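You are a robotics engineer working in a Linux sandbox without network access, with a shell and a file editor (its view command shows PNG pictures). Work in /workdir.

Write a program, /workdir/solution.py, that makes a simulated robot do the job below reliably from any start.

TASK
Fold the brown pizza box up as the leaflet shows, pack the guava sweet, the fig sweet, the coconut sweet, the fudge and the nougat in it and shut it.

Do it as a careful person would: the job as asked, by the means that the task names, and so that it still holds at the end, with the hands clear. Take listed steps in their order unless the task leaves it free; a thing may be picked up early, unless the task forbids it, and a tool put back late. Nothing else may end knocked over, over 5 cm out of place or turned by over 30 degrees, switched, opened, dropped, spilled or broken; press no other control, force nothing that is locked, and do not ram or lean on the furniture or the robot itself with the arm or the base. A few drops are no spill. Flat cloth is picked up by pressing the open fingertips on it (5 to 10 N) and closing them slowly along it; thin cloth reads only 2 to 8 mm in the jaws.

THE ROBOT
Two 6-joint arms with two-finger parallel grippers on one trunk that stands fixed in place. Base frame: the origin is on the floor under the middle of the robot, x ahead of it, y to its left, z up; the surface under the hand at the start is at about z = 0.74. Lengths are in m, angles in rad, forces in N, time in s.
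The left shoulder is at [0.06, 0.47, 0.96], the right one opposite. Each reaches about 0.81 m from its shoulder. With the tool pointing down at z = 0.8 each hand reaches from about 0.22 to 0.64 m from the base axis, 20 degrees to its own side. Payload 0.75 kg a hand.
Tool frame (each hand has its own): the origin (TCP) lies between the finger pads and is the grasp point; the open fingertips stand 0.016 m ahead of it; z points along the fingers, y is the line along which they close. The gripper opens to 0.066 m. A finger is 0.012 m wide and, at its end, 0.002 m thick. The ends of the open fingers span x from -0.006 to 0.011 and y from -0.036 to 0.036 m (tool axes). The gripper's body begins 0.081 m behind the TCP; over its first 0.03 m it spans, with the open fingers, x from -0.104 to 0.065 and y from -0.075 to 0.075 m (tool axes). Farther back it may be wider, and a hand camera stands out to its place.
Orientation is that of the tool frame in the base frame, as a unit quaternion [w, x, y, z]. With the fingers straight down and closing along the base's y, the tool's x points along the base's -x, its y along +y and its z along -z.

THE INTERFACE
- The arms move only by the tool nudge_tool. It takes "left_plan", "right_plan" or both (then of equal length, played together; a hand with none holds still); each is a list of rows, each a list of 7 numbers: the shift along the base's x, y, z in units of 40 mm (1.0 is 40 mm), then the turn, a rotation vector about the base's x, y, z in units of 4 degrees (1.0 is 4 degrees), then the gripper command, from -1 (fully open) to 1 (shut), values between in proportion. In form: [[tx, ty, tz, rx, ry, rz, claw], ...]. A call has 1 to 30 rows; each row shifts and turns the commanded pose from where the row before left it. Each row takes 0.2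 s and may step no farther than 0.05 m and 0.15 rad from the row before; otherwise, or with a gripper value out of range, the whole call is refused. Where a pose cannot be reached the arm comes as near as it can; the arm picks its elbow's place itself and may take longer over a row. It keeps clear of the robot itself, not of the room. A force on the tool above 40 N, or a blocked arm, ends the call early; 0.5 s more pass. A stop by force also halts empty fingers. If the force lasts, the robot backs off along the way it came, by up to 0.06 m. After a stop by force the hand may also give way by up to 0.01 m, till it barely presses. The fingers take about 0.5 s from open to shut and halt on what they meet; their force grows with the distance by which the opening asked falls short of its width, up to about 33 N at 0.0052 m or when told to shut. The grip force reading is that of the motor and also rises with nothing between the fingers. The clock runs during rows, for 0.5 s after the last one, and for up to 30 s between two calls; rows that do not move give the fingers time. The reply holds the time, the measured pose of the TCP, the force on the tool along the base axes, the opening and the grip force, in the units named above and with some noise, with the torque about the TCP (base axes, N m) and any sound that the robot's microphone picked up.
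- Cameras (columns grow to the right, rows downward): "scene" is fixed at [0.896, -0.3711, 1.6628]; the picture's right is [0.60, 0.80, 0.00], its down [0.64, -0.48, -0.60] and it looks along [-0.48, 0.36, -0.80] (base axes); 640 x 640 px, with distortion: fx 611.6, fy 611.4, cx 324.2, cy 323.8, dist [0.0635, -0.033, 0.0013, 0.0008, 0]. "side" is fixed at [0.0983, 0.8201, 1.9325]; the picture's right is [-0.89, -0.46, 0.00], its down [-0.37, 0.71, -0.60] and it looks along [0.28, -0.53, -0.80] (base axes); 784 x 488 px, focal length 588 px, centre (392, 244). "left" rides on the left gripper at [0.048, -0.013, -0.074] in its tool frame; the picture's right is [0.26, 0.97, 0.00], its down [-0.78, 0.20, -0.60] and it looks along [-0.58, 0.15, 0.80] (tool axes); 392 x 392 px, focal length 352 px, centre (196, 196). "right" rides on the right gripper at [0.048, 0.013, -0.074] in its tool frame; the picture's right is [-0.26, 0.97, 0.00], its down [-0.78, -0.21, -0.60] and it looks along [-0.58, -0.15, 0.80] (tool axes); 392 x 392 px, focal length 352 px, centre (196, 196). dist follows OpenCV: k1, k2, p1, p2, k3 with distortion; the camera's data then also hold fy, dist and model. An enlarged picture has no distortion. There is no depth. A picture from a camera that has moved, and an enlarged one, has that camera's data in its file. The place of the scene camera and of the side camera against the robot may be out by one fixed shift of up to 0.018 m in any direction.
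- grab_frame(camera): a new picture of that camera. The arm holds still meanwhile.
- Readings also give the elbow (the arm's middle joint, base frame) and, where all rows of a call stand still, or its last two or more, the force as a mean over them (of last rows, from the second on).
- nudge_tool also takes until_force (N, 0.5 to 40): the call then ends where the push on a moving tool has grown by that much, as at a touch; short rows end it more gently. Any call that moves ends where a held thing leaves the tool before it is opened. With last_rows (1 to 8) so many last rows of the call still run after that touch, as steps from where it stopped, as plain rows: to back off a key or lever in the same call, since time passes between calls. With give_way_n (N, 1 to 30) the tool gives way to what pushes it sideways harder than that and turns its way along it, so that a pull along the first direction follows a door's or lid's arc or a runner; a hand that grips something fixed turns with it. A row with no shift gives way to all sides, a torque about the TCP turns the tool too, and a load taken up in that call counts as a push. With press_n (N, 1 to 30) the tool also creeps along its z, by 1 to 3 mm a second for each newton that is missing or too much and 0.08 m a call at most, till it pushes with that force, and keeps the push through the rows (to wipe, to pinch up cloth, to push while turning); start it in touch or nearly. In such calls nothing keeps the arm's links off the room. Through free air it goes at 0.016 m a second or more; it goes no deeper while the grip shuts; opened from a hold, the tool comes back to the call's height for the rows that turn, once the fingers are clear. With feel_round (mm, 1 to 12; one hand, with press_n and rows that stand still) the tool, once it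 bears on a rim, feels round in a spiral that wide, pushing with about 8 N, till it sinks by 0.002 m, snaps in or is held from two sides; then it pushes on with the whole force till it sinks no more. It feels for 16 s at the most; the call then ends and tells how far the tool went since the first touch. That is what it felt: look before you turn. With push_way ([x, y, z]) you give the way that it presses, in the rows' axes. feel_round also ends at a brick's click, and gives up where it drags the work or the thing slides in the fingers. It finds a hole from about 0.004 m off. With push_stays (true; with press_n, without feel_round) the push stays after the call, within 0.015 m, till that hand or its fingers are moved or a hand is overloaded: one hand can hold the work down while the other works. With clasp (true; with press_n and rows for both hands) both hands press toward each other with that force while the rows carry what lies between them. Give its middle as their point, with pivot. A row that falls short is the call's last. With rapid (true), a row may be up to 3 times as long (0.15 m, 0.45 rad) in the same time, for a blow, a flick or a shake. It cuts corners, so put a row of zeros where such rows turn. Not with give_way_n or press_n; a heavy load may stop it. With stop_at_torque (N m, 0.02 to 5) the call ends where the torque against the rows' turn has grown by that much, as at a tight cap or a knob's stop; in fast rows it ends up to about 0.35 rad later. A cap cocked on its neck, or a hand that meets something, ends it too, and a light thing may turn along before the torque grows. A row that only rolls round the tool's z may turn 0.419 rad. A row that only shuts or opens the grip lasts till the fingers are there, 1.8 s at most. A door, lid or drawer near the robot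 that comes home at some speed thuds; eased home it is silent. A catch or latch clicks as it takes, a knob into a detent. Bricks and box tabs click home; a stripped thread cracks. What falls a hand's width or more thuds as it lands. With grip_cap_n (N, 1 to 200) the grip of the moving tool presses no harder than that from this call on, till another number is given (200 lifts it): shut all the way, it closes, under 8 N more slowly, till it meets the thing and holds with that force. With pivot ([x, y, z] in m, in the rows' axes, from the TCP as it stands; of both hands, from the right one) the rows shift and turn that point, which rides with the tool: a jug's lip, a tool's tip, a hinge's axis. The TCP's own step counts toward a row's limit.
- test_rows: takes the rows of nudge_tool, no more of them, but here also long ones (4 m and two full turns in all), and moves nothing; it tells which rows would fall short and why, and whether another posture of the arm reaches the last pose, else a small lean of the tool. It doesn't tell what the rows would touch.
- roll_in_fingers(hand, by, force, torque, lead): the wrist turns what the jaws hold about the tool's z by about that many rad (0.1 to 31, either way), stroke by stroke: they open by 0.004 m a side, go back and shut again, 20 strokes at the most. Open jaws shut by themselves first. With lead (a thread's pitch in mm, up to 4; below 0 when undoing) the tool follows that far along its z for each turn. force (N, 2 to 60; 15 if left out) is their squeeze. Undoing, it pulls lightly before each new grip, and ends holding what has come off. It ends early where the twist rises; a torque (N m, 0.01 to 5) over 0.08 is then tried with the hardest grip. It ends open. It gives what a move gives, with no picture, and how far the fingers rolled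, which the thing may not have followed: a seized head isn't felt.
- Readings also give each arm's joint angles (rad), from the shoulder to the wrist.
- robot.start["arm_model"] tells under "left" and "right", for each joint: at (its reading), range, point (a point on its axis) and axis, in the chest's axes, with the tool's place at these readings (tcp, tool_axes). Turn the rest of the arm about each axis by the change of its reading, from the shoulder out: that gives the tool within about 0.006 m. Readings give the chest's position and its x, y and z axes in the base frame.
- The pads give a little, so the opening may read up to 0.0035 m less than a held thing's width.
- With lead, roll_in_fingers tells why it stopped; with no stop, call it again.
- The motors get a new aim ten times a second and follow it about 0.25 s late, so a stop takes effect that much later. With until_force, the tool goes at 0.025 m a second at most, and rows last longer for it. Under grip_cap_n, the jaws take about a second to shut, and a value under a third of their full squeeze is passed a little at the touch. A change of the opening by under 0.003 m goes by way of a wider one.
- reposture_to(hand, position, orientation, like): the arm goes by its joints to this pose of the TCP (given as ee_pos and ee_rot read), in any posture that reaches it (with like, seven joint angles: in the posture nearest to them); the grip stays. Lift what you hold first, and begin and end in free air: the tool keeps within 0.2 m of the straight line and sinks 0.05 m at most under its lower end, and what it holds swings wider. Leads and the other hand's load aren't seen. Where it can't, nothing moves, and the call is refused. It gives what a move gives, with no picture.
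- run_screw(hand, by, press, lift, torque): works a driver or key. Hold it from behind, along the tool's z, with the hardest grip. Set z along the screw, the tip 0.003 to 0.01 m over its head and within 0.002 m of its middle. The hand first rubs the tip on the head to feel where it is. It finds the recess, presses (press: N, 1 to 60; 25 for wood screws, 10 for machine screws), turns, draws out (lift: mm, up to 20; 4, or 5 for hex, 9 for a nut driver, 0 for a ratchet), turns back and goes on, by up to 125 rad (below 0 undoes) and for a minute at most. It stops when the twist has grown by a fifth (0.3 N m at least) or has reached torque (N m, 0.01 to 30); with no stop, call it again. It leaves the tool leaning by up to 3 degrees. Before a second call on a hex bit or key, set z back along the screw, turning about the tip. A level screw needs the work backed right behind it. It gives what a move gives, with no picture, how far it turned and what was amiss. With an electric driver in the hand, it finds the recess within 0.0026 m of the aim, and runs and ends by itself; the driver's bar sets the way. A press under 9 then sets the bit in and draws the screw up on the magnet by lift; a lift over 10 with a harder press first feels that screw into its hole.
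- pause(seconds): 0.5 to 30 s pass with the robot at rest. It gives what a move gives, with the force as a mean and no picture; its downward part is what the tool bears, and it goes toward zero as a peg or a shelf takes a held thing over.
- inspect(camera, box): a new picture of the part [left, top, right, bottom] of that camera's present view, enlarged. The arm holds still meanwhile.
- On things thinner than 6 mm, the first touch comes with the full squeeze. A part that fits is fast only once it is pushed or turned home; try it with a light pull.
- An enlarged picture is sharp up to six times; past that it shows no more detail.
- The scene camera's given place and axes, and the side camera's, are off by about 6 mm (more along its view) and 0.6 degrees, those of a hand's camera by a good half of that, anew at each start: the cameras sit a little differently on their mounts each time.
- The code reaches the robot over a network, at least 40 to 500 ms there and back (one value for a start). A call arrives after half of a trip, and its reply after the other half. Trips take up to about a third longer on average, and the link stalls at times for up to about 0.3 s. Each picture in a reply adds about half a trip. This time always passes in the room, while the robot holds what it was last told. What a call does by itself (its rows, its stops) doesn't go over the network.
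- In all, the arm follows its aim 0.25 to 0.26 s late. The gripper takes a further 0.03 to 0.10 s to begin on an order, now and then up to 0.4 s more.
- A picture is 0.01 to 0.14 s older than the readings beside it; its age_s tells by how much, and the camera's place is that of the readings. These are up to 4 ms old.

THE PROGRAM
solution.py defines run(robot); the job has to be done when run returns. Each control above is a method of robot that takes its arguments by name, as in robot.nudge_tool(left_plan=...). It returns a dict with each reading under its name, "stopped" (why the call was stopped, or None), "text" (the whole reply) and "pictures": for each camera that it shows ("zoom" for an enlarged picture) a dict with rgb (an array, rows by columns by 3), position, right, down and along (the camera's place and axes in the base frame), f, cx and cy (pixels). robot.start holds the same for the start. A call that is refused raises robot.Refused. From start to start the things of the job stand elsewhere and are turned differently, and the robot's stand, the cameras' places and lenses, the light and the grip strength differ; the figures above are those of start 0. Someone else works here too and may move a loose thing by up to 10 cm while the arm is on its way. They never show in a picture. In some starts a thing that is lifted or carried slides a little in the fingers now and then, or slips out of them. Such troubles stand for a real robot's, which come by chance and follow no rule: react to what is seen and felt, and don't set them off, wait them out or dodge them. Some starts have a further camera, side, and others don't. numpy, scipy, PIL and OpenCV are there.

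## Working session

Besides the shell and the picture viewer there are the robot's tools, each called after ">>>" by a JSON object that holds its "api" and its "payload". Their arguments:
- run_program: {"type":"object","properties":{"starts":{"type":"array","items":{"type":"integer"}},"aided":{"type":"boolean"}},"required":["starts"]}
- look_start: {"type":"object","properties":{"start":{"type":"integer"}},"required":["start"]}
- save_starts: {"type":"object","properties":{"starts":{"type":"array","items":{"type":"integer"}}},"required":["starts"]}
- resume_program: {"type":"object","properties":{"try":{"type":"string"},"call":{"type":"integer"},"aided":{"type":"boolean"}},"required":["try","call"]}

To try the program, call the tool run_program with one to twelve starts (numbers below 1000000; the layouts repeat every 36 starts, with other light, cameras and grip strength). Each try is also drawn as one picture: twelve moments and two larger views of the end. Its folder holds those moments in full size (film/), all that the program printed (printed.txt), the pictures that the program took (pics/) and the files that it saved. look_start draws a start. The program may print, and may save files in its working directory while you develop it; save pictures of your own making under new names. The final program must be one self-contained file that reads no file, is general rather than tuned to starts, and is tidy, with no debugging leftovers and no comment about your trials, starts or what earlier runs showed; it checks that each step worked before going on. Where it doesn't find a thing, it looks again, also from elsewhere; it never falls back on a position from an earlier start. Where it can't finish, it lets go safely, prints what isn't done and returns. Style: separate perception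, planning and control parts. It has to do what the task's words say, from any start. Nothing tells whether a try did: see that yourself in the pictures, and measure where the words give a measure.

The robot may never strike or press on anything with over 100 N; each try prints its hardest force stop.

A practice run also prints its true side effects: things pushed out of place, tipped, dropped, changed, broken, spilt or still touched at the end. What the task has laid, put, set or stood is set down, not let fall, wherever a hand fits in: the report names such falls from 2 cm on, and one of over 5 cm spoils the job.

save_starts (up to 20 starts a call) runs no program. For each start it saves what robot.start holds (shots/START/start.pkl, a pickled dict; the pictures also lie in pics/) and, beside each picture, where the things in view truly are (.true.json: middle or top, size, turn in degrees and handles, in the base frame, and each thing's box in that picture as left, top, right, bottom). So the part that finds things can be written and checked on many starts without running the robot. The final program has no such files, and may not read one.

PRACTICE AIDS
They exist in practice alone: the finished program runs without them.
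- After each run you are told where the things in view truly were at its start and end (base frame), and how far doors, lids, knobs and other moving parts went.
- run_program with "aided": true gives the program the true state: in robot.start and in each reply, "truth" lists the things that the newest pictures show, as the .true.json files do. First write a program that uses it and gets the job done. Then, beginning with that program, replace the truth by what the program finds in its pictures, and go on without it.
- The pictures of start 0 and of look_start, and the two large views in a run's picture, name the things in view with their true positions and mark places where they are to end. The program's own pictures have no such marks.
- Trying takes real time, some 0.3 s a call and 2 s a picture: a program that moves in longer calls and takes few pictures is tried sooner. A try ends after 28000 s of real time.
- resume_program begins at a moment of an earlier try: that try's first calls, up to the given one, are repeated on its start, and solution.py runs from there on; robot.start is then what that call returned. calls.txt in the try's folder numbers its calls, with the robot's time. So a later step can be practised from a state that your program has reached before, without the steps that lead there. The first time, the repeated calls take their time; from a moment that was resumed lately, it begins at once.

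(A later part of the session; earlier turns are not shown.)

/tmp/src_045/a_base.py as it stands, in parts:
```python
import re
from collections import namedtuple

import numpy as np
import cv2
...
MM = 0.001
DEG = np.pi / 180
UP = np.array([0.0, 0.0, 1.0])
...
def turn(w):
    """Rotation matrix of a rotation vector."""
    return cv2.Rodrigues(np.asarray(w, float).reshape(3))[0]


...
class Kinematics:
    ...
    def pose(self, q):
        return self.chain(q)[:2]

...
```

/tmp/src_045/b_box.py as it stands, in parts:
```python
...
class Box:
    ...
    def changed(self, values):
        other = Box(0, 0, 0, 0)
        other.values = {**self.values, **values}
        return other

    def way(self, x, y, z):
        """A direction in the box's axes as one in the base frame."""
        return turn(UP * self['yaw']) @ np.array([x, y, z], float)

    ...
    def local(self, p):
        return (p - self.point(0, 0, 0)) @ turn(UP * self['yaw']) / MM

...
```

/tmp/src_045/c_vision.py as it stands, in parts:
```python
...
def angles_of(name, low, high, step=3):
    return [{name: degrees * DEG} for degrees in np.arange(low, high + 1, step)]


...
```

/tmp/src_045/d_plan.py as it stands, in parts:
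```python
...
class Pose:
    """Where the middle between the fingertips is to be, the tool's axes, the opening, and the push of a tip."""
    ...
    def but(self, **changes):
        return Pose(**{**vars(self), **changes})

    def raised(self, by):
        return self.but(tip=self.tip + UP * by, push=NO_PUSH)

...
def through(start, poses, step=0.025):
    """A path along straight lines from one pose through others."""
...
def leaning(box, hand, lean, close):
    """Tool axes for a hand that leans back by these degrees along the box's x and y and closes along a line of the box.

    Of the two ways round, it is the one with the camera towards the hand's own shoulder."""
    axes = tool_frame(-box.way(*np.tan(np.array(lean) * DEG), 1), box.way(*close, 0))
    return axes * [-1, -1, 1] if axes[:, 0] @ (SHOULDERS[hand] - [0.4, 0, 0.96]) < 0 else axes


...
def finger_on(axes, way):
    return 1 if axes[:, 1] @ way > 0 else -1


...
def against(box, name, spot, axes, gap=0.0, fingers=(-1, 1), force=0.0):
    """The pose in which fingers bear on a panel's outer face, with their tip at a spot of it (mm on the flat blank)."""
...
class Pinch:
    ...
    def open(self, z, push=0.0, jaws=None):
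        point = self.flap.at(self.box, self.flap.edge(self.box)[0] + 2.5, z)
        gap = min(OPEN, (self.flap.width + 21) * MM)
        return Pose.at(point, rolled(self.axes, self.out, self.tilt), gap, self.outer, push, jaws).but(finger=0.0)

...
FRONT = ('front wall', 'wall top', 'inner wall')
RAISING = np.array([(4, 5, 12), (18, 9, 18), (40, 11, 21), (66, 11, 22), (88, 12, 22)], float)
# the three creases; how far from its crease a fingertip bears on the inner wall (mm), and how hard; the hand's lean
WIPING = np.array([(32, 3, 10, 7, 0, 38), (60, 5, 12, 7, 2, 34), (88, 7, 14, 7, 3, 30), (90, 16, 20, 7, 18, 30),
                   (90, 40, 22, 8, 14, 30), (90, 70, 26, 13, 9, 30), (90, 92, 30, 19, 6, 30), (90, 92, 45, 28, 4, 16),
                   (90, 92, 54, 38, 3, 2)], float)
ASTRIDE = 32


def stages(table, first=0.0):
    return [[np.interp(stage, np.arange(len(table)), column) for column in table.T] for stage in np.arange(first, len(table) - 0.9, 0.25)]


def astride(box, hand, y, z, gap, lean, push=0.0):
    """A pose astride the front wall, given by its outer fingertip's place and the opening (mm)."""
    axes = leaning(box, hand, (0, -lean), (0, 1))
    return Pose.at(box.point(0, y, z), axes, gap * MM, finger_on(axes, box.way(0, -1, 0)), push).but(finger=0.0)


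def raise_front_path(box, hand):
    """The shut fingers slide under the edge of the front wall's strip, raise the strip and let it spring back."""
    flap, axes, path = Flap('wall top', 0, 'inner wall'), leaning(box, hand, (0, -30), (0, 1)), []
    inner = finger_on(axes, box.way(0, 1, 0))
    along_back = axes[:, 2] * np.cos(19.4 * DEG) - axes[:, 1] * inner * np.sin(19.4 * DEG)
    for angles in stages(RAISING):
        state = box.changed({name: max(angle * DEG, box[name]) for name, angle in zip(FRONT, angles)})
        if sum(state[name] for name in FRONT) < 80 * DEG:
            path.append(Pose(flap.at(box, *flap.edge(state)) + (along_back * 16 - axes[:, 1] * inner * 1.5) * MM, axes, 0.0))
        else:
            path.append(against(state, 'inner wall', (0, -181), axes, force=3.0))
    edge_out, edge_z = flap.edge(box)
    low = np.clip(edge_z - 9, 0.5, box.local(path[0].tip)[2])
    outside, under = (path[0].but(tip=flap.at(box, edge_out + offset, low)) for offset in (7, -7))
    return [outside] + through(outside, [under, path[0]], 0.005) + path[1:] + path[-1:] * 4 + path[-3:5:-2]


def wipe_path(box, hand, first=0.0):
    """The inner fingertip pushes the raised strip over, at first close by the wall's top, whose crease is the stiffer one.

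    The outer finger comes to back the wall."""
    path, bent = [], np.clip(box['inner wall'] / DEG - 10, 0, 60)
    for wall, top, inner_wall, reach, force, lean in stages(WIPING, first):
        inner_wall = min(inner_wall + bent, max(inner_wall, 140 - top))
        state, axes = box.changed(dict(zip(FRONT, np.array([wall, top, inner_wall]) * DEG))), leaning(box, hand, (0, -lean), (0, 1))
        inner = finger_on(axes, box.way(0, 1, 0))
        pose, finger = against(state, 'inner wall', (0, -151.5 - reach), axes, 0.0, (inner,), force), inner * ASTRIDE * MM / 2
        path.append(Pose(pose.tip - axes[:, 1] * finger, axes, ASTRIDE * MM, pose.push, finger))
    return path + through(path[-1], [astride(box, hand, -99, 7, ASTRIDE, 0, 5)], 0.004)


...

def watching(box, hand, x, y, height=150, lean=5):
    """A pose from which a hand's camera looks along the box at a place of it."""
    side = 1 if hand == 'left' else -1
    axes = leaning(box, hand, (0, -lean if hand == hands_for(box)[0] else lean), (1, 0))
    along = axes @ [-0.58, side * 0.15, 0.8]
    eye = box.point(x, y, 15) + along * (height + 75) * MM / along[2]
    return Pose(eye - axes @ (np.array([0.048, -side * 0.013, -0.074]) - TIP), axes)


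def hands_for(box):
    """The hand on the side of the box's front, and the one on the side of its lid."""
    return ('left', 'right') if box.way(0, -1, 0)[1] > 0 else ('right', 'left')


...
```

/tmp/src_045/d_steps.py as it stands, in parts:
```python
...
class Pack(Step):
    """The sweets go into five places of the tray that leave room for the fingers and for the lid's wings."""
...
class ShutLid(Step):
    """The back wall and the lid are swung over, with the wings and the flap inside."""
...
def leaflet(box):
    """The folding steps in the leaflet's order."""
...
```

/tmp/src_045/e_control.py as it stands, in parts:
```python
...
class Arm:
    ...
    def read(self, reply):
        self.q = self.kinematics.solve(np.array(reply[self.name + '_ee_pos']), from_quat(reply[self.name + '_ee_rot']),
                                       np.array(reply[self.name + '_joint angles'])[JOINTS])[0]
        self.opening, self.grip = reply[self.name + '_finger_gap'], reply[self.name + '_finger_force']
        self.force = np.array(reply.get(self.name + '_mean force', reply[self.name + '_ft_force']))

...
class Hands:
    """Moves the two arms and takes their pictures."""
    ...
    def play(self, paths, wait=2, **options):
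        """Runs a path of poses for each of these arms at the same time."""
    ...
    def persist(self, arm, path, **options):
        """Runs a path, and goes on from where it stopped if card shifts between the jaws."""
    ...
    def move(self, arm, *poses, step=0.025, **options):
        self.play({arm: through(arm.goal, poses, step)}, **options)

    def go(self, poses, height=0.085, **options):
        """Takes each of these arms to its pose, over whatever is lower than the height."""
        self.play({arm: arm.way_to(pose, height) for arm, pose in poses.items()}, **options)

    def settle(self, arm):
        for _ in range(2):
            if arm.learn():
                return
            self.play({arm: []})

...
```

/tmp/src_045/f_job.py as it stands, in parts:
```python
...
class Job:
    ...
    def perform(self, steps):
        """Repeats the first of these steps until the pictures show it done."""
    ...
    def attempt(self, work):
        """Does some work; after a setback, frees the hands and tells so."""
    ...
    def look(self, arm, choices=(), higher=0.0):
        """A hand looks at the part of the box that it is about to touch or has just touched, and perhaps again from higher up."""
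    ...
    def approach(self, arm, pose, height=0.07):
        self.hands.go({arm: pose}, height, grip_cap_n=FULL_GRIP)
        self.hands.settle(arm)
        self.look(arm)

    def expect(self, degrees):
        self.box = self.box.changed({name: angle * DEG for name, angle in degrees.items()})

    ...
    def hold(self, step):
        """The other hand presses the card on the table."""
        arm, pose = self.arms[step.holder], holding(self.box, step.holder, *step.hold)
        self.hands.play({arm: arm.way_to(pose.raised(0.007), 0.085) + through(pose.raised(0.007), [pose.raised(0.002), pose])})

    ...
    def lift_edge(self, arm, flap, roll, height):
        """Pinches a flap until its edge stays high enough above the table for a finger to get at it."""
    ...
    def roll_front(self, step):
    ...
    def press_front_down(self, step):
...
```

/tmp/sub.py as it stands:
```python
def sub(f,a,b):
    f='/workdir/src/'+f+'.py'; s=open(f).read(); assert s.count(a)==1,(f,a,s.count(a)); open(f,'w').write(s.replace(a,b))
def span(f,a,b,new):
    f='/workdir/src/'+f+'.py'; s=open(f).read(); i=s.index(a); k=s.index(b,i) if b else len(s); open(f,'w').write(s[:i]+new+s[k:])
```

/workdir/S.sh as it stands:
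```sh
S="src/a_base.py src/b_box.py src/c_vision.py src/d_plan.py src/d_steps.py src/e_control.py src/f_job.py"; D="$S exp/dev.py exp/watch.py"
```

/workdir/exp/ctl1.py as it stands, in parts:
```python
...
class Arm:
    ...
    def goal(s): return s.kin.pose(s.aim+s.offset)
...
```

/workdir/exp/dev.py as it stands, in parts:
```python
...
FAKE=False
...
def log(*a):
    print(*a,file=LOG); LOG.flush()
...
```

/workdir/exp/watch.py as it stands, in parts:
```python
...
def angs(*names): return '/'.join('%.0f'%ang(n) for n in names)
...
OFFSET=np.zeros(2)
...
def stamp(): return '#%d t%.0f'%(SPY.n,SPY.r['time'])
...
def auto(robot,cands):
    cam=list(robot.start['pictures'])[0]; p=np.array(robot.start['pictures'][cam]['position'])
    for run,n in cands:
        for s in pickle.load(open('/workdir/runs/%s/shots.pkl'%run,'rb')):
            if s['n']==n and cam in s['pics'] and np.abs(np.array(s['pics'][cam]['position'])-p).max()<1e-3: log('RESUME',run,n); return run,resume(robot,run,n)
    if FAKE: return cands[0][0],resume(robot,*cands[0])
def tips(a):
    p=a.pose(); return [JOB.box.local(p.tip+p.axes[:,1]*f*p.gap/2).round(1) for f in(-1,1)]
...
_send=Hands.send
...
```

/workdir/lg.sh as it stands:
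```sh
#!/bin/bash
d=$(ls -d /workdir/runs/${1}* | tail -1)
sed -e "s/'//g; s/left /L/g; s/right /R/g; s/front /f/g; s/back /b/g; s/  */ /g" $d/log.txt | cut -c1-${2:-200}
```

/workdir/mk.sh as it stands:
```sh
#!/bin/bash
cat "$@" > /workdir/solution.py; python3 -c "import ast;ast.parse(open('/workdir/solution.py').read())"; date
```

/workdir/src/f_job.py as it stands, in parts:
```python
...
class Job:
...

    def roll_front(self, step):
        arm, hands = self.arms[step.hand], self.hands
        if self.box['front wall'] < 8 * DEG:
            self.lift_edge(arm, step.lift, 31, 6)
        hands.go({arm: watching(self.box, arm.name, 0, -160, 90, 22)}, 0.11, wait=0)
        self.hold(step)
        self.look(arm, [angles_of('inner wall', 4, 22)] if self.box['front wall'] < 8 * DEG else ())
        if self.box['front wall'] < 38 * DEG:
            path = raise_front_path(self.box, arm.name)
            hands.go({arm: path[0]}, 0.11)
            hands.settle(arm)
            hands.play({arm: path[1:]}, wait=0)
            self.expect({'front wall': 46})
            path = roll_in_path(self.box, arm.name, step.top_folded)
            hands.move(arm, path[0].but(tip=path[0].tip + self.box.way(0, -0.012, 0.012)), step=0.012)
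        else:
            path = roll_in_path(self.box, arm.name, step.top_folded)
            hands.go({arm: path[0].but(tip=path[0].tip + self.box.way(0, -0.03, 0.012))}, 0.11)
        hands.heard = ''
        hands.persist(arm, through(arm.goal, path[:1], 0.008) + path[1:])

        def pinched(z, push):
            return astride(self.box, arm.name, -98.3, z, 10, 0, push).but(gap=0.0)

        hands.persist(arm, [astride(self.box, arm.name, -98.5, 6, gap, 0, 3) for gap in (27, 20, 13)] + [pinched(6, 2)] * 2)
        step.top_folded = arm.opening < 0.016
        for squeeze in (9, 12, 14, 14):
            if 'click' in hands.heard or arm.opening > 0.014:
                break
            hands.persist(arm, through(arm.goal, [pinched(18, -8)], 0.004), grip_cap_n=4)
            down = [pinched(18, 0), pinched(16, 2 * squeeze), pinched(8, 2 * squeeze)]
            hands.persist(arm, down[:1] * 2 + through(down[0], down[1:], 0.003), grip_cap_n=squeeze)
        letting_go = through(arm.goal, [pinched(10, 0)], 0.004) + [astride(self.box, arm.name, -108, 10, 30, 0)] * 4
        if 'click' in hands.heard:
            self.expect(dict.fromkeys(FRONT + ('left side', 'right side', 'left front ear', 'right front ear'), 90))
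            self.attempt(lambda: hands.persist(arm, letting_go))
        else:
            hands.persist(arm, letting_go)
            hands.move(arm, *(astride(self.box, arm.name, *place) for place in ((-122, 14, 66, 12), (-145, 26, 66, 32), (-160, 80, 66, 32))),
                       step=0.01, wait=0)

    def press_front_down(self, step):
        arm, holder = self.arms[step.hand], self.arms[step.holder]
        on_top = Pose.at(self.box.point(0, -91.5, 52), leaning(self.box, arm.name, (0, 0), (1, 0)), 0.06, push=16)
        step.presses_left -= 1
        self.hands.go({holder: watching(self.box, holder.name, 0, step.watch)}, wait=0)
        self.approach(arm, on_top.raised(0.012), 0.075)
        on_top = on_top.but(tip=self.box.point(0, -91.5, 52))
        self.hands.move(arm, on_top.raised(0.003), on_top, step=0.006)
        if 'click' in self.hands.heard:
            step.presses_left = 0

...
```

```bash
cd /workdir; cat > exp/e26.py <<'E'
_send2=Hands.send
def send(s,plans,**k):
    import traceback
    names=[f.name for f in traceback.extract_stack()]
    if 'persist' in names and 'roll_front' in names and not k:
        count=max(len(r) for r in plans.values())
        for i in range(0,count,CHUNK):
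            try: _send(s,{a:r[i:i+CHUNK] or [[0.0]*6+r[-1][6:]] for a,r in plans.items()},**k)
            finally: line(i)
    else:
        try: _send(s,plans,**k)
        finally:
            if 'roll_front' in names and 'lift_edge' not in names: line(-1)
def line(i):
    T=SPY.truth['box']; d=JOB.box.local(np.array(T['centre'])+np.r_[OFFSET,0])[:2].round(1); f,r=(JOB.arms[h] for h in hands_for(JOB.box)); R=turn(UP*JOB.box['yaw'])
    log('   ',SPY.n,i,angs(*FRONT,'left side','right side','left front ear','right front ear'),'d',d,'g%.1f'%(f.opening*1000),*[t[1:] for t in tips(f)],'F',(f.force@R).round(),'H',JOB.box.local(r.pose().tip).round(1)[1:],(r.force@R).round())
Hands.send=send
CHUNK=3
@guarded
def main(robot):
    run,j=auto(robot,[('045_start50',242)])
    steps=leaflet(j.box)[8:]+[Pack(),ShutLid(j.box)]
    j.attempt(lambda: j.roll_front(steps[0]))
    log('END',stamp())
E
. ./S.sh; ./mk.sh $D exp/e26.py
```

```text
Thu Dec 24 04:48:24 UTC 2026
```

>>> {"api": "resume_program", "payload": {"try": "045_start50", "call": 242, "aided": true}}

```text
start 50: the program ran to its end; ended at 638 s after 45 calls; force stops 3, the hardest at 46 N; side effects: none; picture: runs/046_start50/film.png
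truly, at the start (base frame, m): brown pizza box middle [0.485, 0.048, 0.741], turned 155.0 degrees; guava sweet middle [0.33, 0.27, 0.753], turned 141.0 degrees; brown pizza box inside top [0.484, 0.046, 0.743], turned 155.0 degrees; fig sweet middle [0.457, 0.309, 0.754], turned 163.0 degrees; coconut sweet middle [0.35, 0.421, 0.751], turned 161.0 degrees; fudge middle [0.675, -0.415, 0.752], turned -131.0 degrees; nougat middle [0.386, -0.431, 0.752], turned 173.0 degrees; brown pizza box right front ear middle [0.432, 0.208, 0.741], turned to -0.0 degrees (shut 90.0, open 0.0); brown pizza box right side middle [0.38, 0.097, 0.741], turned to 0.0 degrees (shut 90.0, open 0.0); brown pizza box front wall middle [0.536, 0.158, 0.741], turned to -0.0 degrees (shut 90.0, open 0.0); brown pizza box wall top middle [0.547, 0.182, 0.741], turned to -0.0 degrees (shut 90.0, open 0.0); brown pizza box inner wall middle [0.559, 0.207, 0.741], turned to 0.0 degrees (shut 90.0, open 0.0); brown pizza box right lid wing middle [0.288, -0.125, 0.741], turned to 0.0 degrees (shut 90.0, open 0.0); brown pizza box lid middle [0.385, -0.166, 0.741], turned to 0.0 degrees (shut 90.0, open 0.0); brown pizza box right back ear middle [0.329, -0.012, 0.741], turned to 0.0 degrees (shut 90.0, open 0.0); brown pizza box back wall middle [0.434, -0.061, 0.741], turned to -0.0 degrees (shut 90.0, open 0.0)
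truly, at the end (base frame, m): brown pizza box middle [0.405, 0.004, 0.741], turned 179.0 degrees; guava sweet middle [0.449, 0.422, 0.753], turned 180.0 degrees; brown pizza box inside top [0.405, 0.003, 0.743], turned 179.0 degrees; fig sweet middle [0.418, 0.542, 0.754], turned 180.0 degrees; coconut sweet middle [0.35, 0.421, 0.751], turned 161.0 degrees; fudge middle [0.675, -0.415, 0.752], turned -131.0 degrees; nougat middle [0.386, -0.431, 0.752], turned 173.0 degrees; brown pizza box inner wall middle [0.408, 0.124, 0.809], turned to 18.0 degrees (shut 90.0, open 0.0); brown pizza box wall top middle [0.408, 0.131, 0.783], turned to 37.1 degrees (shut 90.0, open 0.0); brown pizza box front wall middle [0.408, 0.116, 0.761], turned to 51.8 degrees (shut 90.0, open 0.0); brown pizza box right side middle [0.313, 0.007, 0.766], turned to 88.3 degrees (shut 90.0, open 0.0); brown pizza box left side middle [0.498, 0.002, 0.766], turned to 87.2 degrees (shut 90.0, open 0.0); brown pizza box left front ear middle [0.471, 0.097, 0.767], turned to 87.9 degrees (shut 90.0, open 0.0); brown pizza box right back ear middle [0.337, -0.087, 0.766], turned to 90.3 degrees (shut 90.0, open 0.0); brown pizza box right front ear middle [0.345, 0.099, 0.766], turned to 90.9 degrees (shut 90.0, open 0.0); brown pizza box left back ear middle [0.468, -0.092, 0.767], turned to 86.4 degrees (shut 90.0, open 0.0)
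truly, parts that move: brown pizza box right front ear turns from 90 (shut) to 0 (open) degrees: -0 at the start, -51.2 to 167.1 on the way, 90.9 at the end; brown pizza box right side turns from 90 (shut) to 0 (open) degrees: 0 at the start, 0 to 152.6 on the way, 88.3 at the end; brown pizza box front wall turns from 90 (shut) to 0 (open) degrees: -0 at the start, -0.3 to 91.3 on the way, 51.8 at the end; brown pizza box wall top turns from 90 (shut) to 0 (open) degrees: -0 at the start, -0.2 to 71.6 on the way, 37.1 at the end; brown pizza box inner wall turns from 90 (shut) to 0 (open) degrees: 0 at the start, 0 to 38.1 on the way, 18 at the end; brown pizza box right lid wing turns from 90 (shut) to 0 (open) degrees: 0 at the start, 0 to 0.4 on the way, 0.3 at the end; brown pizza box lid turns from 90 (shut) to 0 (open) degrees: 0 at the start, -0.2 to 0.1 on the way, -0.1 at the end; brown pizza box right back ear turns from 90 (shut) to 0 (open) degrees: 0 at the start, -51.2 to 166.7 on the way, 90.3 at the end
```

```bash
cd /workdir; ./lg.sh 046 170 | cut -c1-170
```

```text
RESUME 045_start50 242
 roll F30 push 24
 look IW 7(10)
 roll F22 push 27
 look IW 18(15)
 267 -1 -0/1/15/87/88/88/91 d [ 0.7 -0.3] g63.4 [-349.9 114.6] [-350.4 114.9] F [-7. 0. -2.] H [312.5 154.1] [-0. -1. -1.]
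 268 -1 0/1/15/87/88/88/91 d [ 0.7 -1.3] g63.4 [-350.1 114.2] [-350.6 114.6] F [-5. 0. -2.] H [41.6 5.9] [-3. -2. 24.]
 look IW 16(15)
 270 -1 0/1/15/87/88/88/91 d [0.8 2.5] g0.0 [-203.1 8. ] [-203.1 8. ] F [-1. -0. 1.] H [45.7 6. ] [-5. -5. 22.]
 271 -1 0/1/15/87/88/88/91 d [0.8 3.5] g0.0 [-204.1 2.5] [-204.1 2.5] F [-2. 1. -3.] H [45.7 6. ] [-5. -5. 22.]
 272 -1 0/1/15/87/88/88/91 d [0.8 3.5] g0.0 [-203.6 2.9] [-203.6 2.9] F [ 1. 0. -2.] H [45.7 6.1] [-5. -6. 21.]
 273 -1 40/1/18/87/88/88/91 d [0.8 3.5] g0.0 [-167.9 47.1] [-167.9 47.1] F [-1. 1. 3.] H [46. 6.1] [-4. -4. 21.]
 274 -1 40/1/18/87/88/88/91 d [0.8 3.5] g32.4 [-174.1 35. ] [-199.8 15.2] F [ 4. -0. -0.] H [46. 6.1] [-3. -4. 21.]
 275 0 40/1/18/87/88/88/91 d [0.8 3.5] g32.4 [-161.2 24.9] [-186.7 5. ] F [ 4. -2. 4.] H [46. 6.1] [-2. -4. 22.]
 276 3 54/2/18/87/88/88/91 d [0.8 3.5] g32.2 [-131.6 54.6] [-157.9 36. ] F [ 1. -1. -4.] H [46.2 6.2] [-3. -4. 21.]
 277 6 72/2/19/87/88/88/91 d [0.8 3.5] g32.2 [-110.4 63.5] [-137.6 46.3] F [ 0. -2. -4.] H [46.2 6.2] [-2. -4. 22.]
 278 9 90/2/19/87/88/90/91 d [0.8 3.5] g32.2 [-90.9 61.8] [-118.7 45.6] F [ 4. -6. 4.] H [46.2 6.2] [-2. -3. 22.]
 279 12 91/13/27/87/88/103/104 d [0.8 3.5] g32.1 [-86.7 60.6] [-114.5 44.6] F [ 1. -11. 12.] H [46.3 6.1] [-2. -2. 23.]
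 280 15 91/23/30/87/88/109/109 d [0.8 3.5] g32.8 [-84.4 59.3] [-112.8 42.8] F [ 4. -11. 17.] H [46.4 6.1] [-3. -3. 21.]
 281 18 91/41/30/87/88/109/109 d [0.8 3.5] g33.4 [-81.1 56.9] [-110. 40.3] F [ 6. -6. 17.] H [46.4 6.1] [-3. -3. 22.]
 282 21 91/69/25/87/88/106/108 d [0.8 3.5] g32.8 [-78.2 52.2] [-106.6 35.8] F [ 10. -10. 22.] H [46.5 6. ] [-3. -4. 21.]
 283 24 91/72/24/87/88/107/109 d [0.8 3.5] g33.1 [-74.1 51.2] [-102.5 34.2] F [ 11. -12. 26.] H [46.6 6. ] [-3. -4. 20.]
 STOP #284 row 2 (Lhand): the force on the tool passed its limit at 46 N (the rea
 284 27 91/62/23/87/88/98/98 d [0.8 3.5] g36.7 [-69.3 55.2] [-101.2 36.9] F [-2. 1. 3.] H [46.5 6.3] [0. 1. 6.]
 SETBACK #284 t634 stopped in row 2 (Lhand): the force on the tool passed i [g, roll_front, persist, play, play, send]
END #287 t638
```

```bash
cd /workdir; sed -i 's/^CHUNK=3$/CHUNK=18/' exp/e26.py; . ./S.sh; ./mk.sh $D exp/e26.py
```

```text
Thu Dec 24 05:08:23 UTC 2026
```

>>> {"api": "resume_program", "payload": {"try": "045_start50", "call": 242, "aided": true}}

```text
start 50: the program ran to its end; ended at 626 s after 34 calls; force stops 1, the hardest at 42 N; side effects: sweets box front is still touched; sweets box roll is still touched; sweets box does not stay where it was left; picture: runs/047_start50/film.png
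truly, at the start (base frame, m): brown pizza box middle [0.485, 0.048, 0.741], turned 155.0 degrees; guava sweet middle [0.33, 0.27, 0.753], turned 141.0 degrees; brown pizza box inside top [0.484, 0.046, 0.743], turned 155.0 degrees; fig sweet middle [0.457, 0.309, 0.754], turned 163.0 degrees; coconut sweet middle [0.35, 0.421, 0.751], turned 161.0 degrees; fudge middle [0.675, -0.415, 0.752], turned -131.0 degrees; nougat middle [0.386, -0.431, 0.752], turned 173.0 degrees; brown pizza box right front ear middle [0.432, 0.208, 0.741], turned to -0.0 degrees (shut 90.0, open 0.0); brown pizza box right side middle [0.38, 0.097, 0.741], turned to 0.0 degrees (shut 90.0, open 0.0); brown pizza box front wall middle [0.536, 0.158, 0.741], turned to -0.0 degrees (shut 90.0, open 0.0); brown pizza box wall top middle [0.547, 0.182, 0.741], turned to -0.0 degrees (shut 90.0, open 0.0); brown pizza box inner wall middle [0.559, 0.207, 0.741], turned to 0.0 degrees (shut 90.0, open 0.0); brown pizza box right lid wing middle [0.288, -0.125, 0.741], turned to 0.0 degrees (shut 90.0, open 0.0); brown pizza box lid middle [0.385, -0.166, 0.741], turned to 0.0 degrees (shut 90.0, open 0.0); brown pizza box right back ear middle [0.329, -0.012, 0.741], turned to 0.0 degrees (shut 90.0, open 0.0); brown pizza box back wall middle [0.434, -0.061, 0.741], turned to -0.0 degrees (shut 90.0, open 0.0)
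truly, at the end (base frame, m): brown pizza box middle [0.405, 0.034, 0.773], turned 179.0 degrees; guava sweet middle [0.449, 0.422, 0.753], turned 180.0 degrees; brown pizza box inside top [0.405, 0.032, 0.775], turned 179.0 degrees; fig sweet middle [0.418, 0.542, 0.754], turned 180.0 degrees; coconut sweet middle [0.35, 0.421, 0.751], turned 161.0 degrees; fudge middle [0.675, -0.415, 0.752], turned -131.0 degrees; nougat middle [0.386, -0.431, 0.752], turned 173.0 degrees; brown pizza box front wall middle [0.408, 0.134, 0.815], turned to 66.9 degrees (shut 90.0, open 0.0); brown pizza box wall top middle [0.408, 0.14, 0.842], turned to 1.6 degrees (shut 90.0, open 0.0); brown pizza box inner wall middle [0.408, 0.14, 0.869], turned to 11.2 degrees (shut 90.0, open 0.0); brown pizza box left front ear middle [0.471, 0.121, 0.816], turned to 88.0 degrees (shut 90.0, open 0.0); brown pizza box right front ear middle [0.344, 0.122, 0.815], turned to 90.8 degrees (shut 90.0, open 0.0); brown pizza box right back ear middle [0.338, -0.06, 0.781], turned to 90.6 degrees (shut 90.0, open 0.0); brown pizza box left back ear middle [0.469, -0.065, 0.78], turned to 86.7 degrees (shut 90.0, open 0.0); brown pizza box right side middle [0.313, 0.032, 0.797], turned to 88.5 degrees (shut 90.0, open 0.0); brown pizza box back wall middle [0.403, -0.085, 0.753], turned to 4.4 degrees (shut 90.0, open 0.0)
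truly, parts that move: brown pizza box right front ear turns from 90 (shut) to 0 (open) degrees: -0 at the start, -0 to 91.1 on the way, 90.8 at the end; brown pizza box right side turns from 90 (shut) to 0 (open) degrees: 0 at the start, 0 to 88.5 on the way, 88.5 at the end; brown pizza box front wall turns from 90 (shut) to 0 (open) degrees: -0 at the start, -0.2 to 87 on the way, 66.9 at the end; brown pizza box wall top turns from 90 (shut) to 0 (open) degrees: -0 at the start, -6.5 to 12.6 on the way, 1.6 at the end; brown pizza box inner wall turns from 90 (shut) to 0 (open) degrees: 0 at the start, 0 to 29.3 on the way, 11.2 at the end; brown pizza box right lid wing turns from 90 (shut) to 0 (open) degrees: 0 at the start, 0 to 0.3 on the way, 0.3 at the end; brown pizza box lid turns from 90 (shut) to 0 (open) degrees: 0 at the start, -0.1 to 0 on the way, -0.1 at the end; brown pizza box right back ear turns from 90 (shut) to 0 (open) degrees: 0 at the start, 0 to 90.6 on the way, 90.6 at the end
```

```bash
cd /workdir; ./lg.sh 047 170 | cut -c1-170
```

```text
RESUME 045_start50 242
 roll F29 push 25
 look IW 10(10)
 256 -1 -0/1/10/87/88/88/91 d [ 0.6 -0. ] g66.0 [-349.1 117.4] [-348.9 118.1] F [-6. -1. -3.] H [311.4 153.7] [ 0. 0. -0.]
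 257 -1 -0/1/10/87/88/88/91 d [ 0.6 -1. ] g66.0 [-349.4 117.1] [-349.4 117.9] F [-5. 0. -2.] H [38.9 6.3] [-5. -7. 23.]
 look IW 11(10)
 259 -1 -0/1/10/87/88/88/91 d [0.6 4.1] g0.0 [-202.8 3.5] [-202.8 3.5] F [ 1. 0. -1.] H [43.4 6.4] [-5. -8. 22.]
 260 -1 -0/1/10/87/88/88/91 d [0.6 4.1] g0.0 [-203.4 0.9] [-203.4 0.9] F [ 1. -1. 1.] H [43.5 6.3] [-5. -7. 22.]
 261 -1 -0/1/10/87/88/88/91 d [0.6 4.1] g0.0 [-202.7 1.1] [-202.7 1.1] F [ 2. -0. -1.] H [43.5 6.3] [-5. -6. 21.]
 262 -1 -0/1/10/87/88/88/91 d [1.6 4.1] g0.0 [-166.1 48.5] [-166.1 48.5] F [-1. 1. 2.] H [43.6 6.3] [-3. -5. 21.]
 263 -1 -0/1/10/87/88/88/91 d [1.6 4.1] g31.9 [-176.8 31.4] [-202. 11.9] F [ 0. 0. -0.] H [43.7 6.3] [-4. -6. 22.]
 264 0 52/1/11/87/88/88/91 d [1.5 5.1] g32.2 [-85.9 43.4] [-114.1 27.9] F [ 7. -7. 2.] H [44.1 6.3] [-3. -4. 23.]
 265 18 67/4/14/87/88/88/91 d [1.5 5.1] g32.5 [-74.7 9.2] [-107.2 8.9] F [ 8. -11. 6.] H [44.5 6.2] [-4. -4. 22.]
 266 36 70/4/12/87/88/88/91 d [1.5 5.1] g33.3 [-71.4 9.1] [-104.7 9.4] F [ 10. -14. 17.] H [44.7 6.1] [-3. -5. 19.]
 267 0 87/-6/2/87/88/89/91 d [1.5 5.1] g2.0 [-88.7 12.6] [-90.7 12.6] F [-7. 5. 2.] H [44.9 6.1] [-1. -1. 24.]
 268 -1 82/1/8/87/88/89/91 d [1.5 5.1] g4.3 [-90.2 19.1] [-94.5 19. ] F [ -1. 1. -11.] H [44.8 6.2] [-0. -1. 24.]
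 269 -1 82/1/8/87/88/89/91 d [1.5 5.1] g3.9 [-89.4 12.1] [-93.3 12. ] F [ 4. -1. 30.] H [44.9 6.2] [-4. -5. 19.]
 270 -1 82/1/9/87/88/89/91 d [1.5 5.1] g4.3 [-90.1 18.9] [-94.4 18.8] F [ -1. 3. -10.] H [45. 6.2] [-1. -0. 25.]
 271 -1 82/1/9/87/88/89/91 d [1.5 5.1] g3.6 [-89.4 12.2] [-93. 12.2] F [ 0. 0. 39.] H [45. 6.1] [-4. -7. 19.]
 272 -1 82/2/10/87/88/89/91 d [1.5 5.1] g4.4 [-89.9 17.6] [-94.3 17.5] F [ 2. 2. -11.] H [45. 6.3] [-0. -0. 25.]
 STOP #273 row 10 (Lhand): the force on the tool passed its limit at 42 N (the re
 273 -1 83/0/10/87/88/89/91 d [1.5 5.1] g3.2 [-89.3 12.3] [-92.5 12.3] F [-2. 3. 7.] H [44.9 6.3] [0. 2. 6.]
 SETBACK #273 t622 stopped in row 10 (Lhand): the force on the tool passed [g, roll_front, persist, play, play, send]
END #276 t626
```

```bash
cd /workdir; python3 - <<'E'
exec(open('/tmp/sub.py').read())
span('d_plan',"# the three creases; how far from","def astride(",'''# the three creases; how far from its crease a fingertip bears on the inner wall (mm), and how hard; the hand's lean
CREASING = np.array([(32, 3, 10, 7, 0, 38), (60, 5, 12, 7, 2, 34), (88, 7, 14, 7, 3, 30), (90, 16, 20, 7, 18, 30),
                     (90, 40, 22, 8, 14, 30), (90, 70, 26, 10, 11, 30)], float)
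CATCHING = np.array([(70, 30, 15, 10, 0, 30), (88, 34, 18, 10, 4, 30), (89.5, 55, 28, 10, 11, 30), (89.5, 75, 35, 10, 15, 30),
                     (89.5, 90, 42, 10, 16, 30)], float)
FOLDING = np.array([(90, 85, 34, 16, 8, 30), (90, 92, 40, 21, 6, 30), (90, 92, 45, 28, 4, 16), (90, 92, 54, 38, 3, 2)], float)
ASTRIDE = 32


def stages(table):
    return [[np.interp(stage, np.arange(len(table)), column) for column in table.T] for stage in np.arange(0, len(table) - 0.9, 0.25)]


''')
span('d_plan',"def wipe_path(","def watching(",'''def wipe_path(box, hand, table):
    """The inner fingertip pushes the raised strip over, close by the wall's top, whose crease is the stiffer one."""
    path = []
    for *creases, reach, force, lean in stages(table):
        state, axes = box.changed(dict(zip(FRONT, np.array(creases) * DEG))), leaning(box, hand, (0, -lean), (0, 1))
        inner = finger_on(axes, box.way(0, 1, 0))
        pose, finger = against(state, 'inner wall', (0, -151.5 - reach), axes, 0.0, (inner,), force), inner * ASTRIDE * MM / 2
        path.append(Pose(pose.tip - axes[:, 1] * finger, axes, ASTRIDE * MM, pose.push, finger))
    return path


def catch_path(box, hand, inwards):
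    """The fingertip presses the strip straight down over the ears; a wall that is pushed against them would swing them in."""
    return [pose.but(tip=pose.tip + box.way(0, inwards * MM * u, 0), push=box.way(0, 1.5, -np.linalg.norm(pose.push)))
            for pose, u in zip(wipe_path(box, hand, CATCHING), np.clip(np.arange(-3, 14) / 6, 0, 1))]


def gather_path(box, hand):
    """The outer finger brings a strip upright that has been folded before and has sprung back.

    The opening changes in wide steps only, since the jaws make a small change by way of a wider opening."""
    first = astride(box, hand, -168, 20, 66, 38)
    path = [first] + through(first, [astride(box, hand, -118, 24, 66, 38), astride(box, hand, -99, 36, 66, 38)], 0.005)
    return path + [astride(box, hand, -99, 36, gap, 38) for gap in (56, 46, 39, ASTRIDE)]


''')
span('f_job',"    def roll_front(self, step):","    def press_front_down(",'''    def roll_front(self, step):
        arm, hands = self.arms[step.hand], self.hands
        if self.box['front wall'] < 8 * DEG:
            self.lift_edge(arm, step.lift, 31, 6)
        hands.go({arm: watching(self.box, arm.name, 0, -160, 90, 22)}, 0.11, wait=0)
        self.hold(step)
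        self.look(arm, [angles_of('inner wall', 4, 22)] if self.box['front wall'] < 8 * DEG else ())
        if self.box['front wall'] < 38 * DEG:
            self.raise_front(arm)
        else:
            start = (gather_path(self.box, arm.name) if step.top_folded else wipe_path(self.box, arm.name, CREASING))[0]
            self.approach(arm, start.but(tip=start.tip + self.box.way(0, -0.03, 0.012)), 0.11)
        if step.top_folded:
            path = gather_path(self.box, arm.name)
            hands.persist(arm, through(arm.goal, path[:1], 0.008) + path[1:])
        if step.top_folded or self.catch_ears(arm):
            self.fold_in(arm)
            step.top_folded = 0.006 < arm.opening < 0.016
            if step.top_folded:
                self.seat_tabs(arm)
        if 'click' in hands.heard:
            self.expect(dict.fromkeys(FRONT + ('left side', 'right side', 'left front ear', 'right front ear'), 90))
        else:
            self.leave_front(arm)

    def raise_front(self, arm):
        self.approach(arm, raise_front_path(self.box, arm.name)[0].raised(0.012), 0.11)
        path = raise_front_path(self.box, arm.name)
        self.hands.move(arm, path[0], step=0.008)
        self.hands.settle(arm)
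        self.hands.play({arm: path[1:]}, wait=0)
        self.expect({'front wall': 46})
        start = wipe_path(self.box, arm.name, CREASING)[0]
        self.hands.move(arm, start.but(tip=start.tip + self.box.way(0, -0.012, 0.012)), step=0.012)

    def catch_ears(self, arm):
        """Creases the wall's top, eases off, and presses the strip down until it gets past the ears; tells whether it has."""
        path = wipe_path(self.box, arm.name, CREASING)
        self.hands.persist(arm, through(arm.goal, path[:1], 0.008) + path[1:])
        for inwards in (0, -2.5, 2.5, -5, 5):
            path = catch_path(self.box, arm.name, inwards)
            self.hands.persist(arm, [pose.raised(0) for pose in path[10::-2]] + path + path[-1:] * 2)
            if arm.pose().tip[2] < path[-1].tip[2] + 0.0045:
                return True
        return False

    def fold_in(self, arm):
        """Wipes the inner wall down and shuts the jaws on the two walls."""
        path = wipe_path(self.box, arm.name, FOLDING)
        self.hands.persist(arm, through(arm.goal, path[:1], 0.004) + path[1:]
                           + through(path[-1], [astride(self.box, arm.name, -99, 7, ASTRIDE, 0, 5)], 0.004))
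        self.hands.persist(arm, [astride(self.box, arm.name, -98.5, 6, gap, 0, 3) for gap in (27, 20, 13)]
                           + [pinching_front(self.box, arm.name, 6, 2)] * 2)

    def seat_tabs(self, arm):
        """The shut jaws stroke the two walls down until the tabs click into their slots."""
        hands, stroke = self.hands, partial(pinching_front, self.box, arm.name)
        for squeeze in (9, 12, 14, 14):
            if 'click' in hands.heard:
                break
            hands.persist(arm, through(arm.goal, [stroke(18, -8)], 0.004), grip_cap_n=4)
            down = [stroke(18, 0), stroke(16, 2 * squeeze), stroke(8, 2 * squeeze)]
            hands.persist(arm, down[:1] * 2 + through(down[0], down[1:], 0.003), grip_cap_n=squeeze)
        letting_go = through(arm.goal, [stroke(10, 0)], 0.004) + [astride(self.box, arm.name, -108, 10, 30, 0)] * 4
        self.attempt(lambda: hands.persist(arm, letting_go))

    def leave_front(self, arm):
        """The open hand leaves a strip that is not fast by the way that it springs back."""
        low = self.box.local(arm.goal.tip)[2] < 20
        places = ((-108, 10, 30, 0), (-122, 14, 66, 12), (-145, 26, 66, 32)) if low else ((-160, 40, 32, 32),)
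        self.hands.move(arm, *(astride(self.box, arm.name, *place) for place in places + ((-160, 80, 66, 32),)), step=0.01, wait=0)

''')
sub('d_plan',"def raise_front_path(",'''def pinching_front(box, hand, z, push):
    return astride(box, hand, -98.3, z, 10, 0, push).but(gap=0.0)


def raise_front_path(''')
sub('a_base',"from collections import namedtuple\n","from collections import namedtuple\nfrom functools import partial\n")
E
cat > exp/trace.py <<'E'
def send(s,plans,**k):
    import traceback
    names=[f.name for f in traceback.extract_stack()]
    if 'catch_ears' in names and CHUNK and not FAKE:
        count=max(len(r) for r in plans.values()); cuts=[0]+[c for c in (range(count-CHUNK*3,count,CHUNK)) if c>0]+[count]
        for i,e in zip(cuts,cuts[1:]):
            try: _send(s,{a:r[i:e] or [[0.0]*6+r[-1][6:]] for a,r in plans.items()},**k)
            finally: line(e)
    else:
        try: _send(s,plans,**k)
        finally:
            if 'roll_front' in names and not FAKE and not set(names)&{'lift_edge','hold','settle','go'}: line(names[names.index('roll_front')+1][:5])
def line(i):
    T=SPY.truth['box']; d=JOB.box.local(np.array(T['centre'])+np.r_[OFFSET,0])[:2].round(1); f,r=(JOB.arms[h] for h in hands_for(JOB.box)); R=turn(UP*JOB.box['yaw'])
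    log('   ',SPY.n,i,angs(*FRONT,'left side','right side','left front ear','right front ear'),'d',d,'g%.1f'%(f.opening*1000),*[t[1:] for t in tips(f)],'F',(f.force@R).round(),'dz%.1f'%((f.pose().tip-f.goal.tip)[2]*1000))
Hands.send=send
CHUNK=0
E
cat > exp/e26.py <<'E'
CHUNK=4
@guarded
def main(robot):
    run,j=auto(robot,[('045_start50',242),('040_start53',176)])
    steps=leaflet(j.box)[6:]+[Pack(),ShutLid(j.box)]
    if run.endswith('53'):
        for i in range(2): j.perform(steps[i:])
    j.attempt(lambda: j.roll_front(steps[2]))
    log('END',stamp())
E
echo 'S="src/a_base.py src/b_box.py src/c_vision.py src/d_plan.py src/d_steps.py src/e_control.py src/f_job.py"; D="$S exp/dev.py exp/watch.py exp/trace.py"' > S.sh
. ./S.sh; ./mk.sh $D exp/e21.py; cat allfake.sh; LEAF=0.62 ./allfake.sh 14 22; grep -v MARK /tmp/f14.txt | grep -i 'crash\|setback\|near\|END\|Error' | head; grep -v MARK /tmp/f22.txt | grep -i 'crash\|setback\|near\|END\|Error' | head
```

```text
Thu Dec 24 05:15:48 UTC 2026
#!/bin/bash
# dry-runs layouts with the leaflet where it truly is
cd /workdir; export OMP_NUM_THREADS=1 OPENBLAS_NUM_THREADS=1
for k in "$@"; do echo $k; done | xargs -P $(nproc) -I{} sh -c 'V=1 python3 fake.py {} > /tmp/f{}.txt 2>&1'
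NEAR 35 pinch>approach {left reach: 19}
NEAR 38 pinch>pinch {left reach: 23}
NEAR 41 pinch>pinch {left reach: 22}
CRASH TypeError("unsupported operand type(s) for +: float and NoneType") [(perform, 1687), (attempt, 2295), (<lambda>, 1687), (fold_flap, 1855), (lift_edge, 1844)]
TypeError: unsupported operand type(s) for +: 'float' and 'NoneType'
NEAR 18 pinch>approach {right reach: 20}
NEAR 21 pinch>pinch {right reach: 24}
NEAR 24 pinch>pinch {right reach: 22}
CRASH TypeError("unsupported operand type(s) for +: float and NoneType") [(perform, 1687), (attempt, 2295), (<lambda>, 1687), (fold_flap, 1855), (lift_edge, 1844)]
TypeError: unsupported operand type(s) for +: 'float' and 'NoneType'
```

```bash
cd /workdir; cat fake.py | cut -c1-220
```

```text
"""dry run of solution.py against an ideal kinematic robot (catches crashes and reach problems)"""
import sys,os,pickle,numpy as np
D='/tmp/fake/'+sys.argv[1]; os.makedirs(D,exist_ok=True); src=open('/workdir/solution.py').read(); os.chdir(D)
G={'__name__':'sol'}; exec(compile(src,'solution.py','exec'),G)
G['FAKE']=True; G['Arm'].STIFFNESS=G['Arm'].STIFFNESS*1e6; G['Arm'].FRICTION=G['Arm'].FRICTION*0; G['Arm'].SAG=G['Arm'].SAG*0
from scipy.spatial import cKDTree
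def cuboid(lo,hi,step=8):
    g=np.stack(np.meshgrid(*[np.linspace(a,b,int((b-a)/step)+2) for a,b in zip(lo,hi)],indexing='ij'),-1).reshape(-1,3)
    return g[(np.isclose(g,lo)|np.isclose(g,hi)).any(1)]/1000
def body(h,gap):
    c=-14 if h=='left' else 14; g=gap*500
    parts=dict(rails=cuboid((-30,-75,-100),(30,75,-81)),blob=cuboid((-104,-21,-135),(-30,21,-85)),cube=cuboid((43,c-11,-93),(65,c+11,-71),5),wrist=cuboid((-30,-30,-220),(30,30,-100),12),
      carriage=np.r_[cuboid((-16,g,-81),(24,g+26,-53)),cuboid((-16,-g-26,-81),(24,-g,-53))],finger=(G['finger_outline'](gap,(-1,1))+G['TIP'])[::3])
    return np.concatenate(list(parts.values())),np.concatenate([[k]*len(v) for k,v in parts.items()])
def check(s,worst):
    P={}
    for h in s.K:
        arm=G['JOB'].hands.arms[h]; p,R=s.K[h].pose(s.q[h]+arm.calibration.joint_errors(s.q[h])); pts,names=body(h,s.r[h+'_finger_gap']); P[h]=(p+pts@R.T,names)
    def note(key,d,limit):
        if d<limit and d<worst.get(key,9): worst[key]=d
    d,i=cKDTree(P['left'][0]).query(P['right'][0]); k=d.argmin(); note('hands %s-%s'%(P['left'][1][i[k]],P['right'][1][k]),d[k],0.02)
    R,t=G['JOB'].box.frames()
    for h,(X,names) in P.items(): note(h+' leaflet',G['JOB'].room.from_leaflet(X),0.004)
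    for h,(X,names) in P.items():
        d=np.maximum(X[:,0]-0.18,np.maximum(X[:,2]-0.833,0.79-X[:,2])); k=d.argmin(); note('%s %s-platform'%(h,names[k]),d[k],0.012)
        m=names!='finger'; note(h+' body-table',X[m,2].min()-0.74,0.030)
        note(h+' reach',0.606-np.linalg.norm(s.K[h].chain(s.q[h])[2][4]-G['SHOULDERS'][h]),0.025)
        for n,name in enumerate(G['NAMES']):
            L=(X[m]-t[n])@R[n]; on=G['SHEET'].panel_at(L[:,:2])==n
            if on.any(): k=np.abs(L[on,2]).argmin(); note('%s %s-%s'%(h,names[m][on][k],name),abs(L[on,2][k]),0.008)
class Fake:
    class Refused(Exception): pass
    def __init__(s,k):
        s.start=pickle.load(open(f'/workdir/shots/{k}/start.pkl','rb')); s.r={a:b for a,b in s.start.items()}; s.t=0
        s.K={h:G['Kinematics'](s.start['arm_model'][h],np.array([0,0,.96])) for h in('left','right')}
        s.q={h:np.array(s.start[h+'_joint angles'])[G['JOINTS']] for h in s.K}; s.cmd={h:s.K[h].pose(s.q[h]) for h in s.K}
        if len(sys.argv)>2:
            st=pickle.load(open(f'/workdir/runs/{sys.argv[2]}/state.pkl','rb'))[int(sys.argv[3])]['job']['hands']['arms']
            for h in s.K: s.q[h]=st[h]['aim']; s.cmd[h]=s.K[h].pose(s.q[h])
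            old=G['Spy'].resume
            def resume(spy,*a):
                j=old(spy,*a)
                for h,arm in j.hands.arms.items(): arm.command=s.cmd[h]; arm.friction=arm.friction*0; arm.bias=arm.bias*0
                return j
            G['Spy'].resume=resume
    def out(s,pics={}):
        r=dict(s.r,stopped=None,text='cli'+'ck'*any(x.name=='persist' for x in __import__('traceback').extract_stack()),pictures=pics,time=s.t)
        for h in s.K:
            p,R=s.K[h].pose(s.q[h]); r[h+'_ee_pos']=p; r[h+'_ee_rot']=G['to_quat'](R); r[h+'_joint angles']=np.insert(s.q[h],2,0)
        return r
    def nudge_tool(s,**k):
        worst={}
        for i in range(max(len(k.get(h+'_plan',[])) for h in s.K)):
            if i%2 and G['JOB'].room is not None: check(s,worst)
            for h in [h for h in s.K if h+'_plan' in k]:
                row=k[h+'_plan'][i]
                p,R=s.cmd[h]; s.cmd[h]=(p+np.array(row[:3])*.04,G['turn'](np.array(row[3:6])*4*np.pi/180)@R); q=s.K[h].solve(*s.cmd[h],s.q[h])[0]
                if abs(q[4])<0.2 or np.abs(q-s.q[h]).max()>0.35: G['log']('SING/JUMP',h,(q*100).round())
                s.q[h]=q; s.r[h+'_finger_gap']=max((1-row[6])*.033,s.width)
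        now={a:round(b*1000) for a,b in worst.items()}; worst={a:b for a,b in worst.items() if now[a]<getattr(s,'seen',{}).get(a,99)}; s.seen=now
        if worst: G['log']('NEAR',G['SPY'].n+1,'>'.join([x.name for x in __import__('traceback').extract_stack() if x.name in vars(G['Job']) and x.name not in('run','perform','attempt')][-2:]),{a:round(b*1000) for a,b in
        s.t+=0.7+0.2*max(len(k.get(h+'_plan',[])) for h in s.K); return s.out()
    def grab_frame(s,camera):
        d=dict(s.start['pictures'][camera]); d['rgb']=d['rgb']*0
        if camera in s.K:
            p0,R0=np.array(s.start[camera+'_ee_pos']),G['from_quat'](s.start[camera+'_ee_rot']); p,R=s.K[camera].pose(s.q[camera])
            d['position']=p+R@R0.T@(d['position']-p0)
            for a in('right','down','along'): d[a]=R@R0.T@d[a]
        s.t+=0.3; return dict(text='',stopped=None,pictures={camera:d})
    def inspect(s,**k): return dict(text='',stopped=None,pictures={})
    def test_rows(s,**k): return dict(text='',stopped=None,pictures={})
    def pause(s,**k): return s.out()
    def reposture_to(s,**k): return s.out()
K=int(sys.argv[1]); f=Fake(K); L=pickle.load(open('/workdir/layouts.pkl','rb'))[K]; DEG=np.pi/180; J=G['Job']; WORLD={}
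def survey(j):
    T=L['brown pizza box']; j.box=G['Box'](*T['centre'][:2],0.74,T['yaw']*DEG)
    for n in G['SWEETS']: j.sweets[n]=WORLD[n]=G['Sweet'](n,[*L[n]['centre'][:2],0.74],L[n]['yaw']*DEG,L[n]['size'])
    fixed=[G['Picture'](d) for n,d in f.start['pictures'].items()]
    j.views_from({h:G['looking_at'](h,np.r_[0.38,0,0.74],0.24,90) for h in j.arms},0.2)
    for pair in zip(*(G['survey_poses'](j.box,h) for h in j.arms)): j.views_from(dict(zip(j.arms,pair)),0)
    j.scan(); g=G['Ground'](fixed,j.box,j.sweets.values()); xy=G['PLAN'].xy
    x0=float(os.environ.get('LEAF',0.53)); g.headroom=np.maximum(x0-xy[...,0],np.abs(xy[...,1])-0.25); g.room=np.minimum(g.headroom,xy[...,0]-float(os.environ.get('EDGE',0.2)))
    j.room=G['Room'](g,{h:a.kinematics for h,a in j.arms.items()})
J.survey=survey
def measure(views,box,choices,wide=False):
    if choices and len(choices[0])==16: n=list(choices[0][0])[0]; return box.changed({n:16*DEG})
    return box
G.update(measure=measure,track=lambda v,b,*a:b,share=lambda *a:0.8,agreement=lambda *a:(100,100),find_sweet=lambda v,n,b,near=None:WORLD[n])
G['Hands'].view=lambda s,arm:None
_put=J.put
def put(j,grip,placed): f.width=placed.size[grip.across]; _put(j,grip,placed); WORLD[placed.name]=placed; f.width=0
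_take=J.take
def take(j,name,grip): f.width=j.sweets[name].size[grip.across]; _take(j,name,grip)
_pinch=J.pinch
def pinch(j,*a): f.width=0.055; _pinch(j,*a); f.width=0
J.put,J.take,J.pinch=put,take,pinch; f.width=0
try: G['run'](f)
finally:
    G['LOG'].flush()
    for l in open(f'log.txt'):
        if l.startswith(('NEAR','SING',' SETB',' drag','END','STOPPED','CRASH')) or (os.environ.get('V') and not l.startswith((' ov','  look'))): print(l.strip().replace("'","")[:170])
    print('time',f.t,'calls',G['SPY'].n)
```

```bash
cd /workdir; sed -i 's/def pinch(j,\*a): f.width=0.055; _pinch(j,\*a); f.width=0/def pinch(j,*a): f.width=0.055; r=_pinch(j,*a); f.width=0; return r\n_fold=J.fold_in\ndef fold_in(j,*a): f.width=0.009; _fold(j,*a); f.width=0\nJ.fold_in=fold_in/; s/any(x.name==.persist. for/any(x.name=="seat_tabs" for/' fake.py; LEAF=0.62 ./allfake.sh 14 22; for k in 14 22; do grep -v MARK /tmp/f$k.txt | grep -i 'crash\|setback\|near.*front\|near.*catch\|near.*fold_in\|END\|Error' | head; done; . ./S.sh; ./mk.sh $D exp/e26.py
```

```text
SETBACK #82 t188 the edge stays down []
SETBACK #134 t279 the edge stays down []
SETBACK #186 t369 the edge stays down []
SETBACK #262 t511 the edge stays down []
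SETBACK #338 t652 the edge stays down []
SETBACK #414 t793 the edge stays down []
SETBACK #490 t934 the edge stays down []
END #495 t942 [fold the box, pack the guava sweet, pack the fig sweet, pack the coconut sweet, pack the fudge, pack the nougat, shut the box]
SETBACK #65 t147 the edge stays down []
SETBACK #117 t238 the edge stays down []
SETBACK #169 t329 the edge stays down []
SETBACK #245 t470 the edge stays down []
SETBACK #321 t611 the edge stays down []
SETBACK #397 t752 the edge stays down []
SETBACK #473 t893 the edge stays down []
END #478 t901 [fold the box, pack the guava sweet, pack the fig sweet, pack the coconut sweet, pack the fudge, pack the nougat, shut the box]
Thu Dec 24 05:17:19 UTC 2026
```

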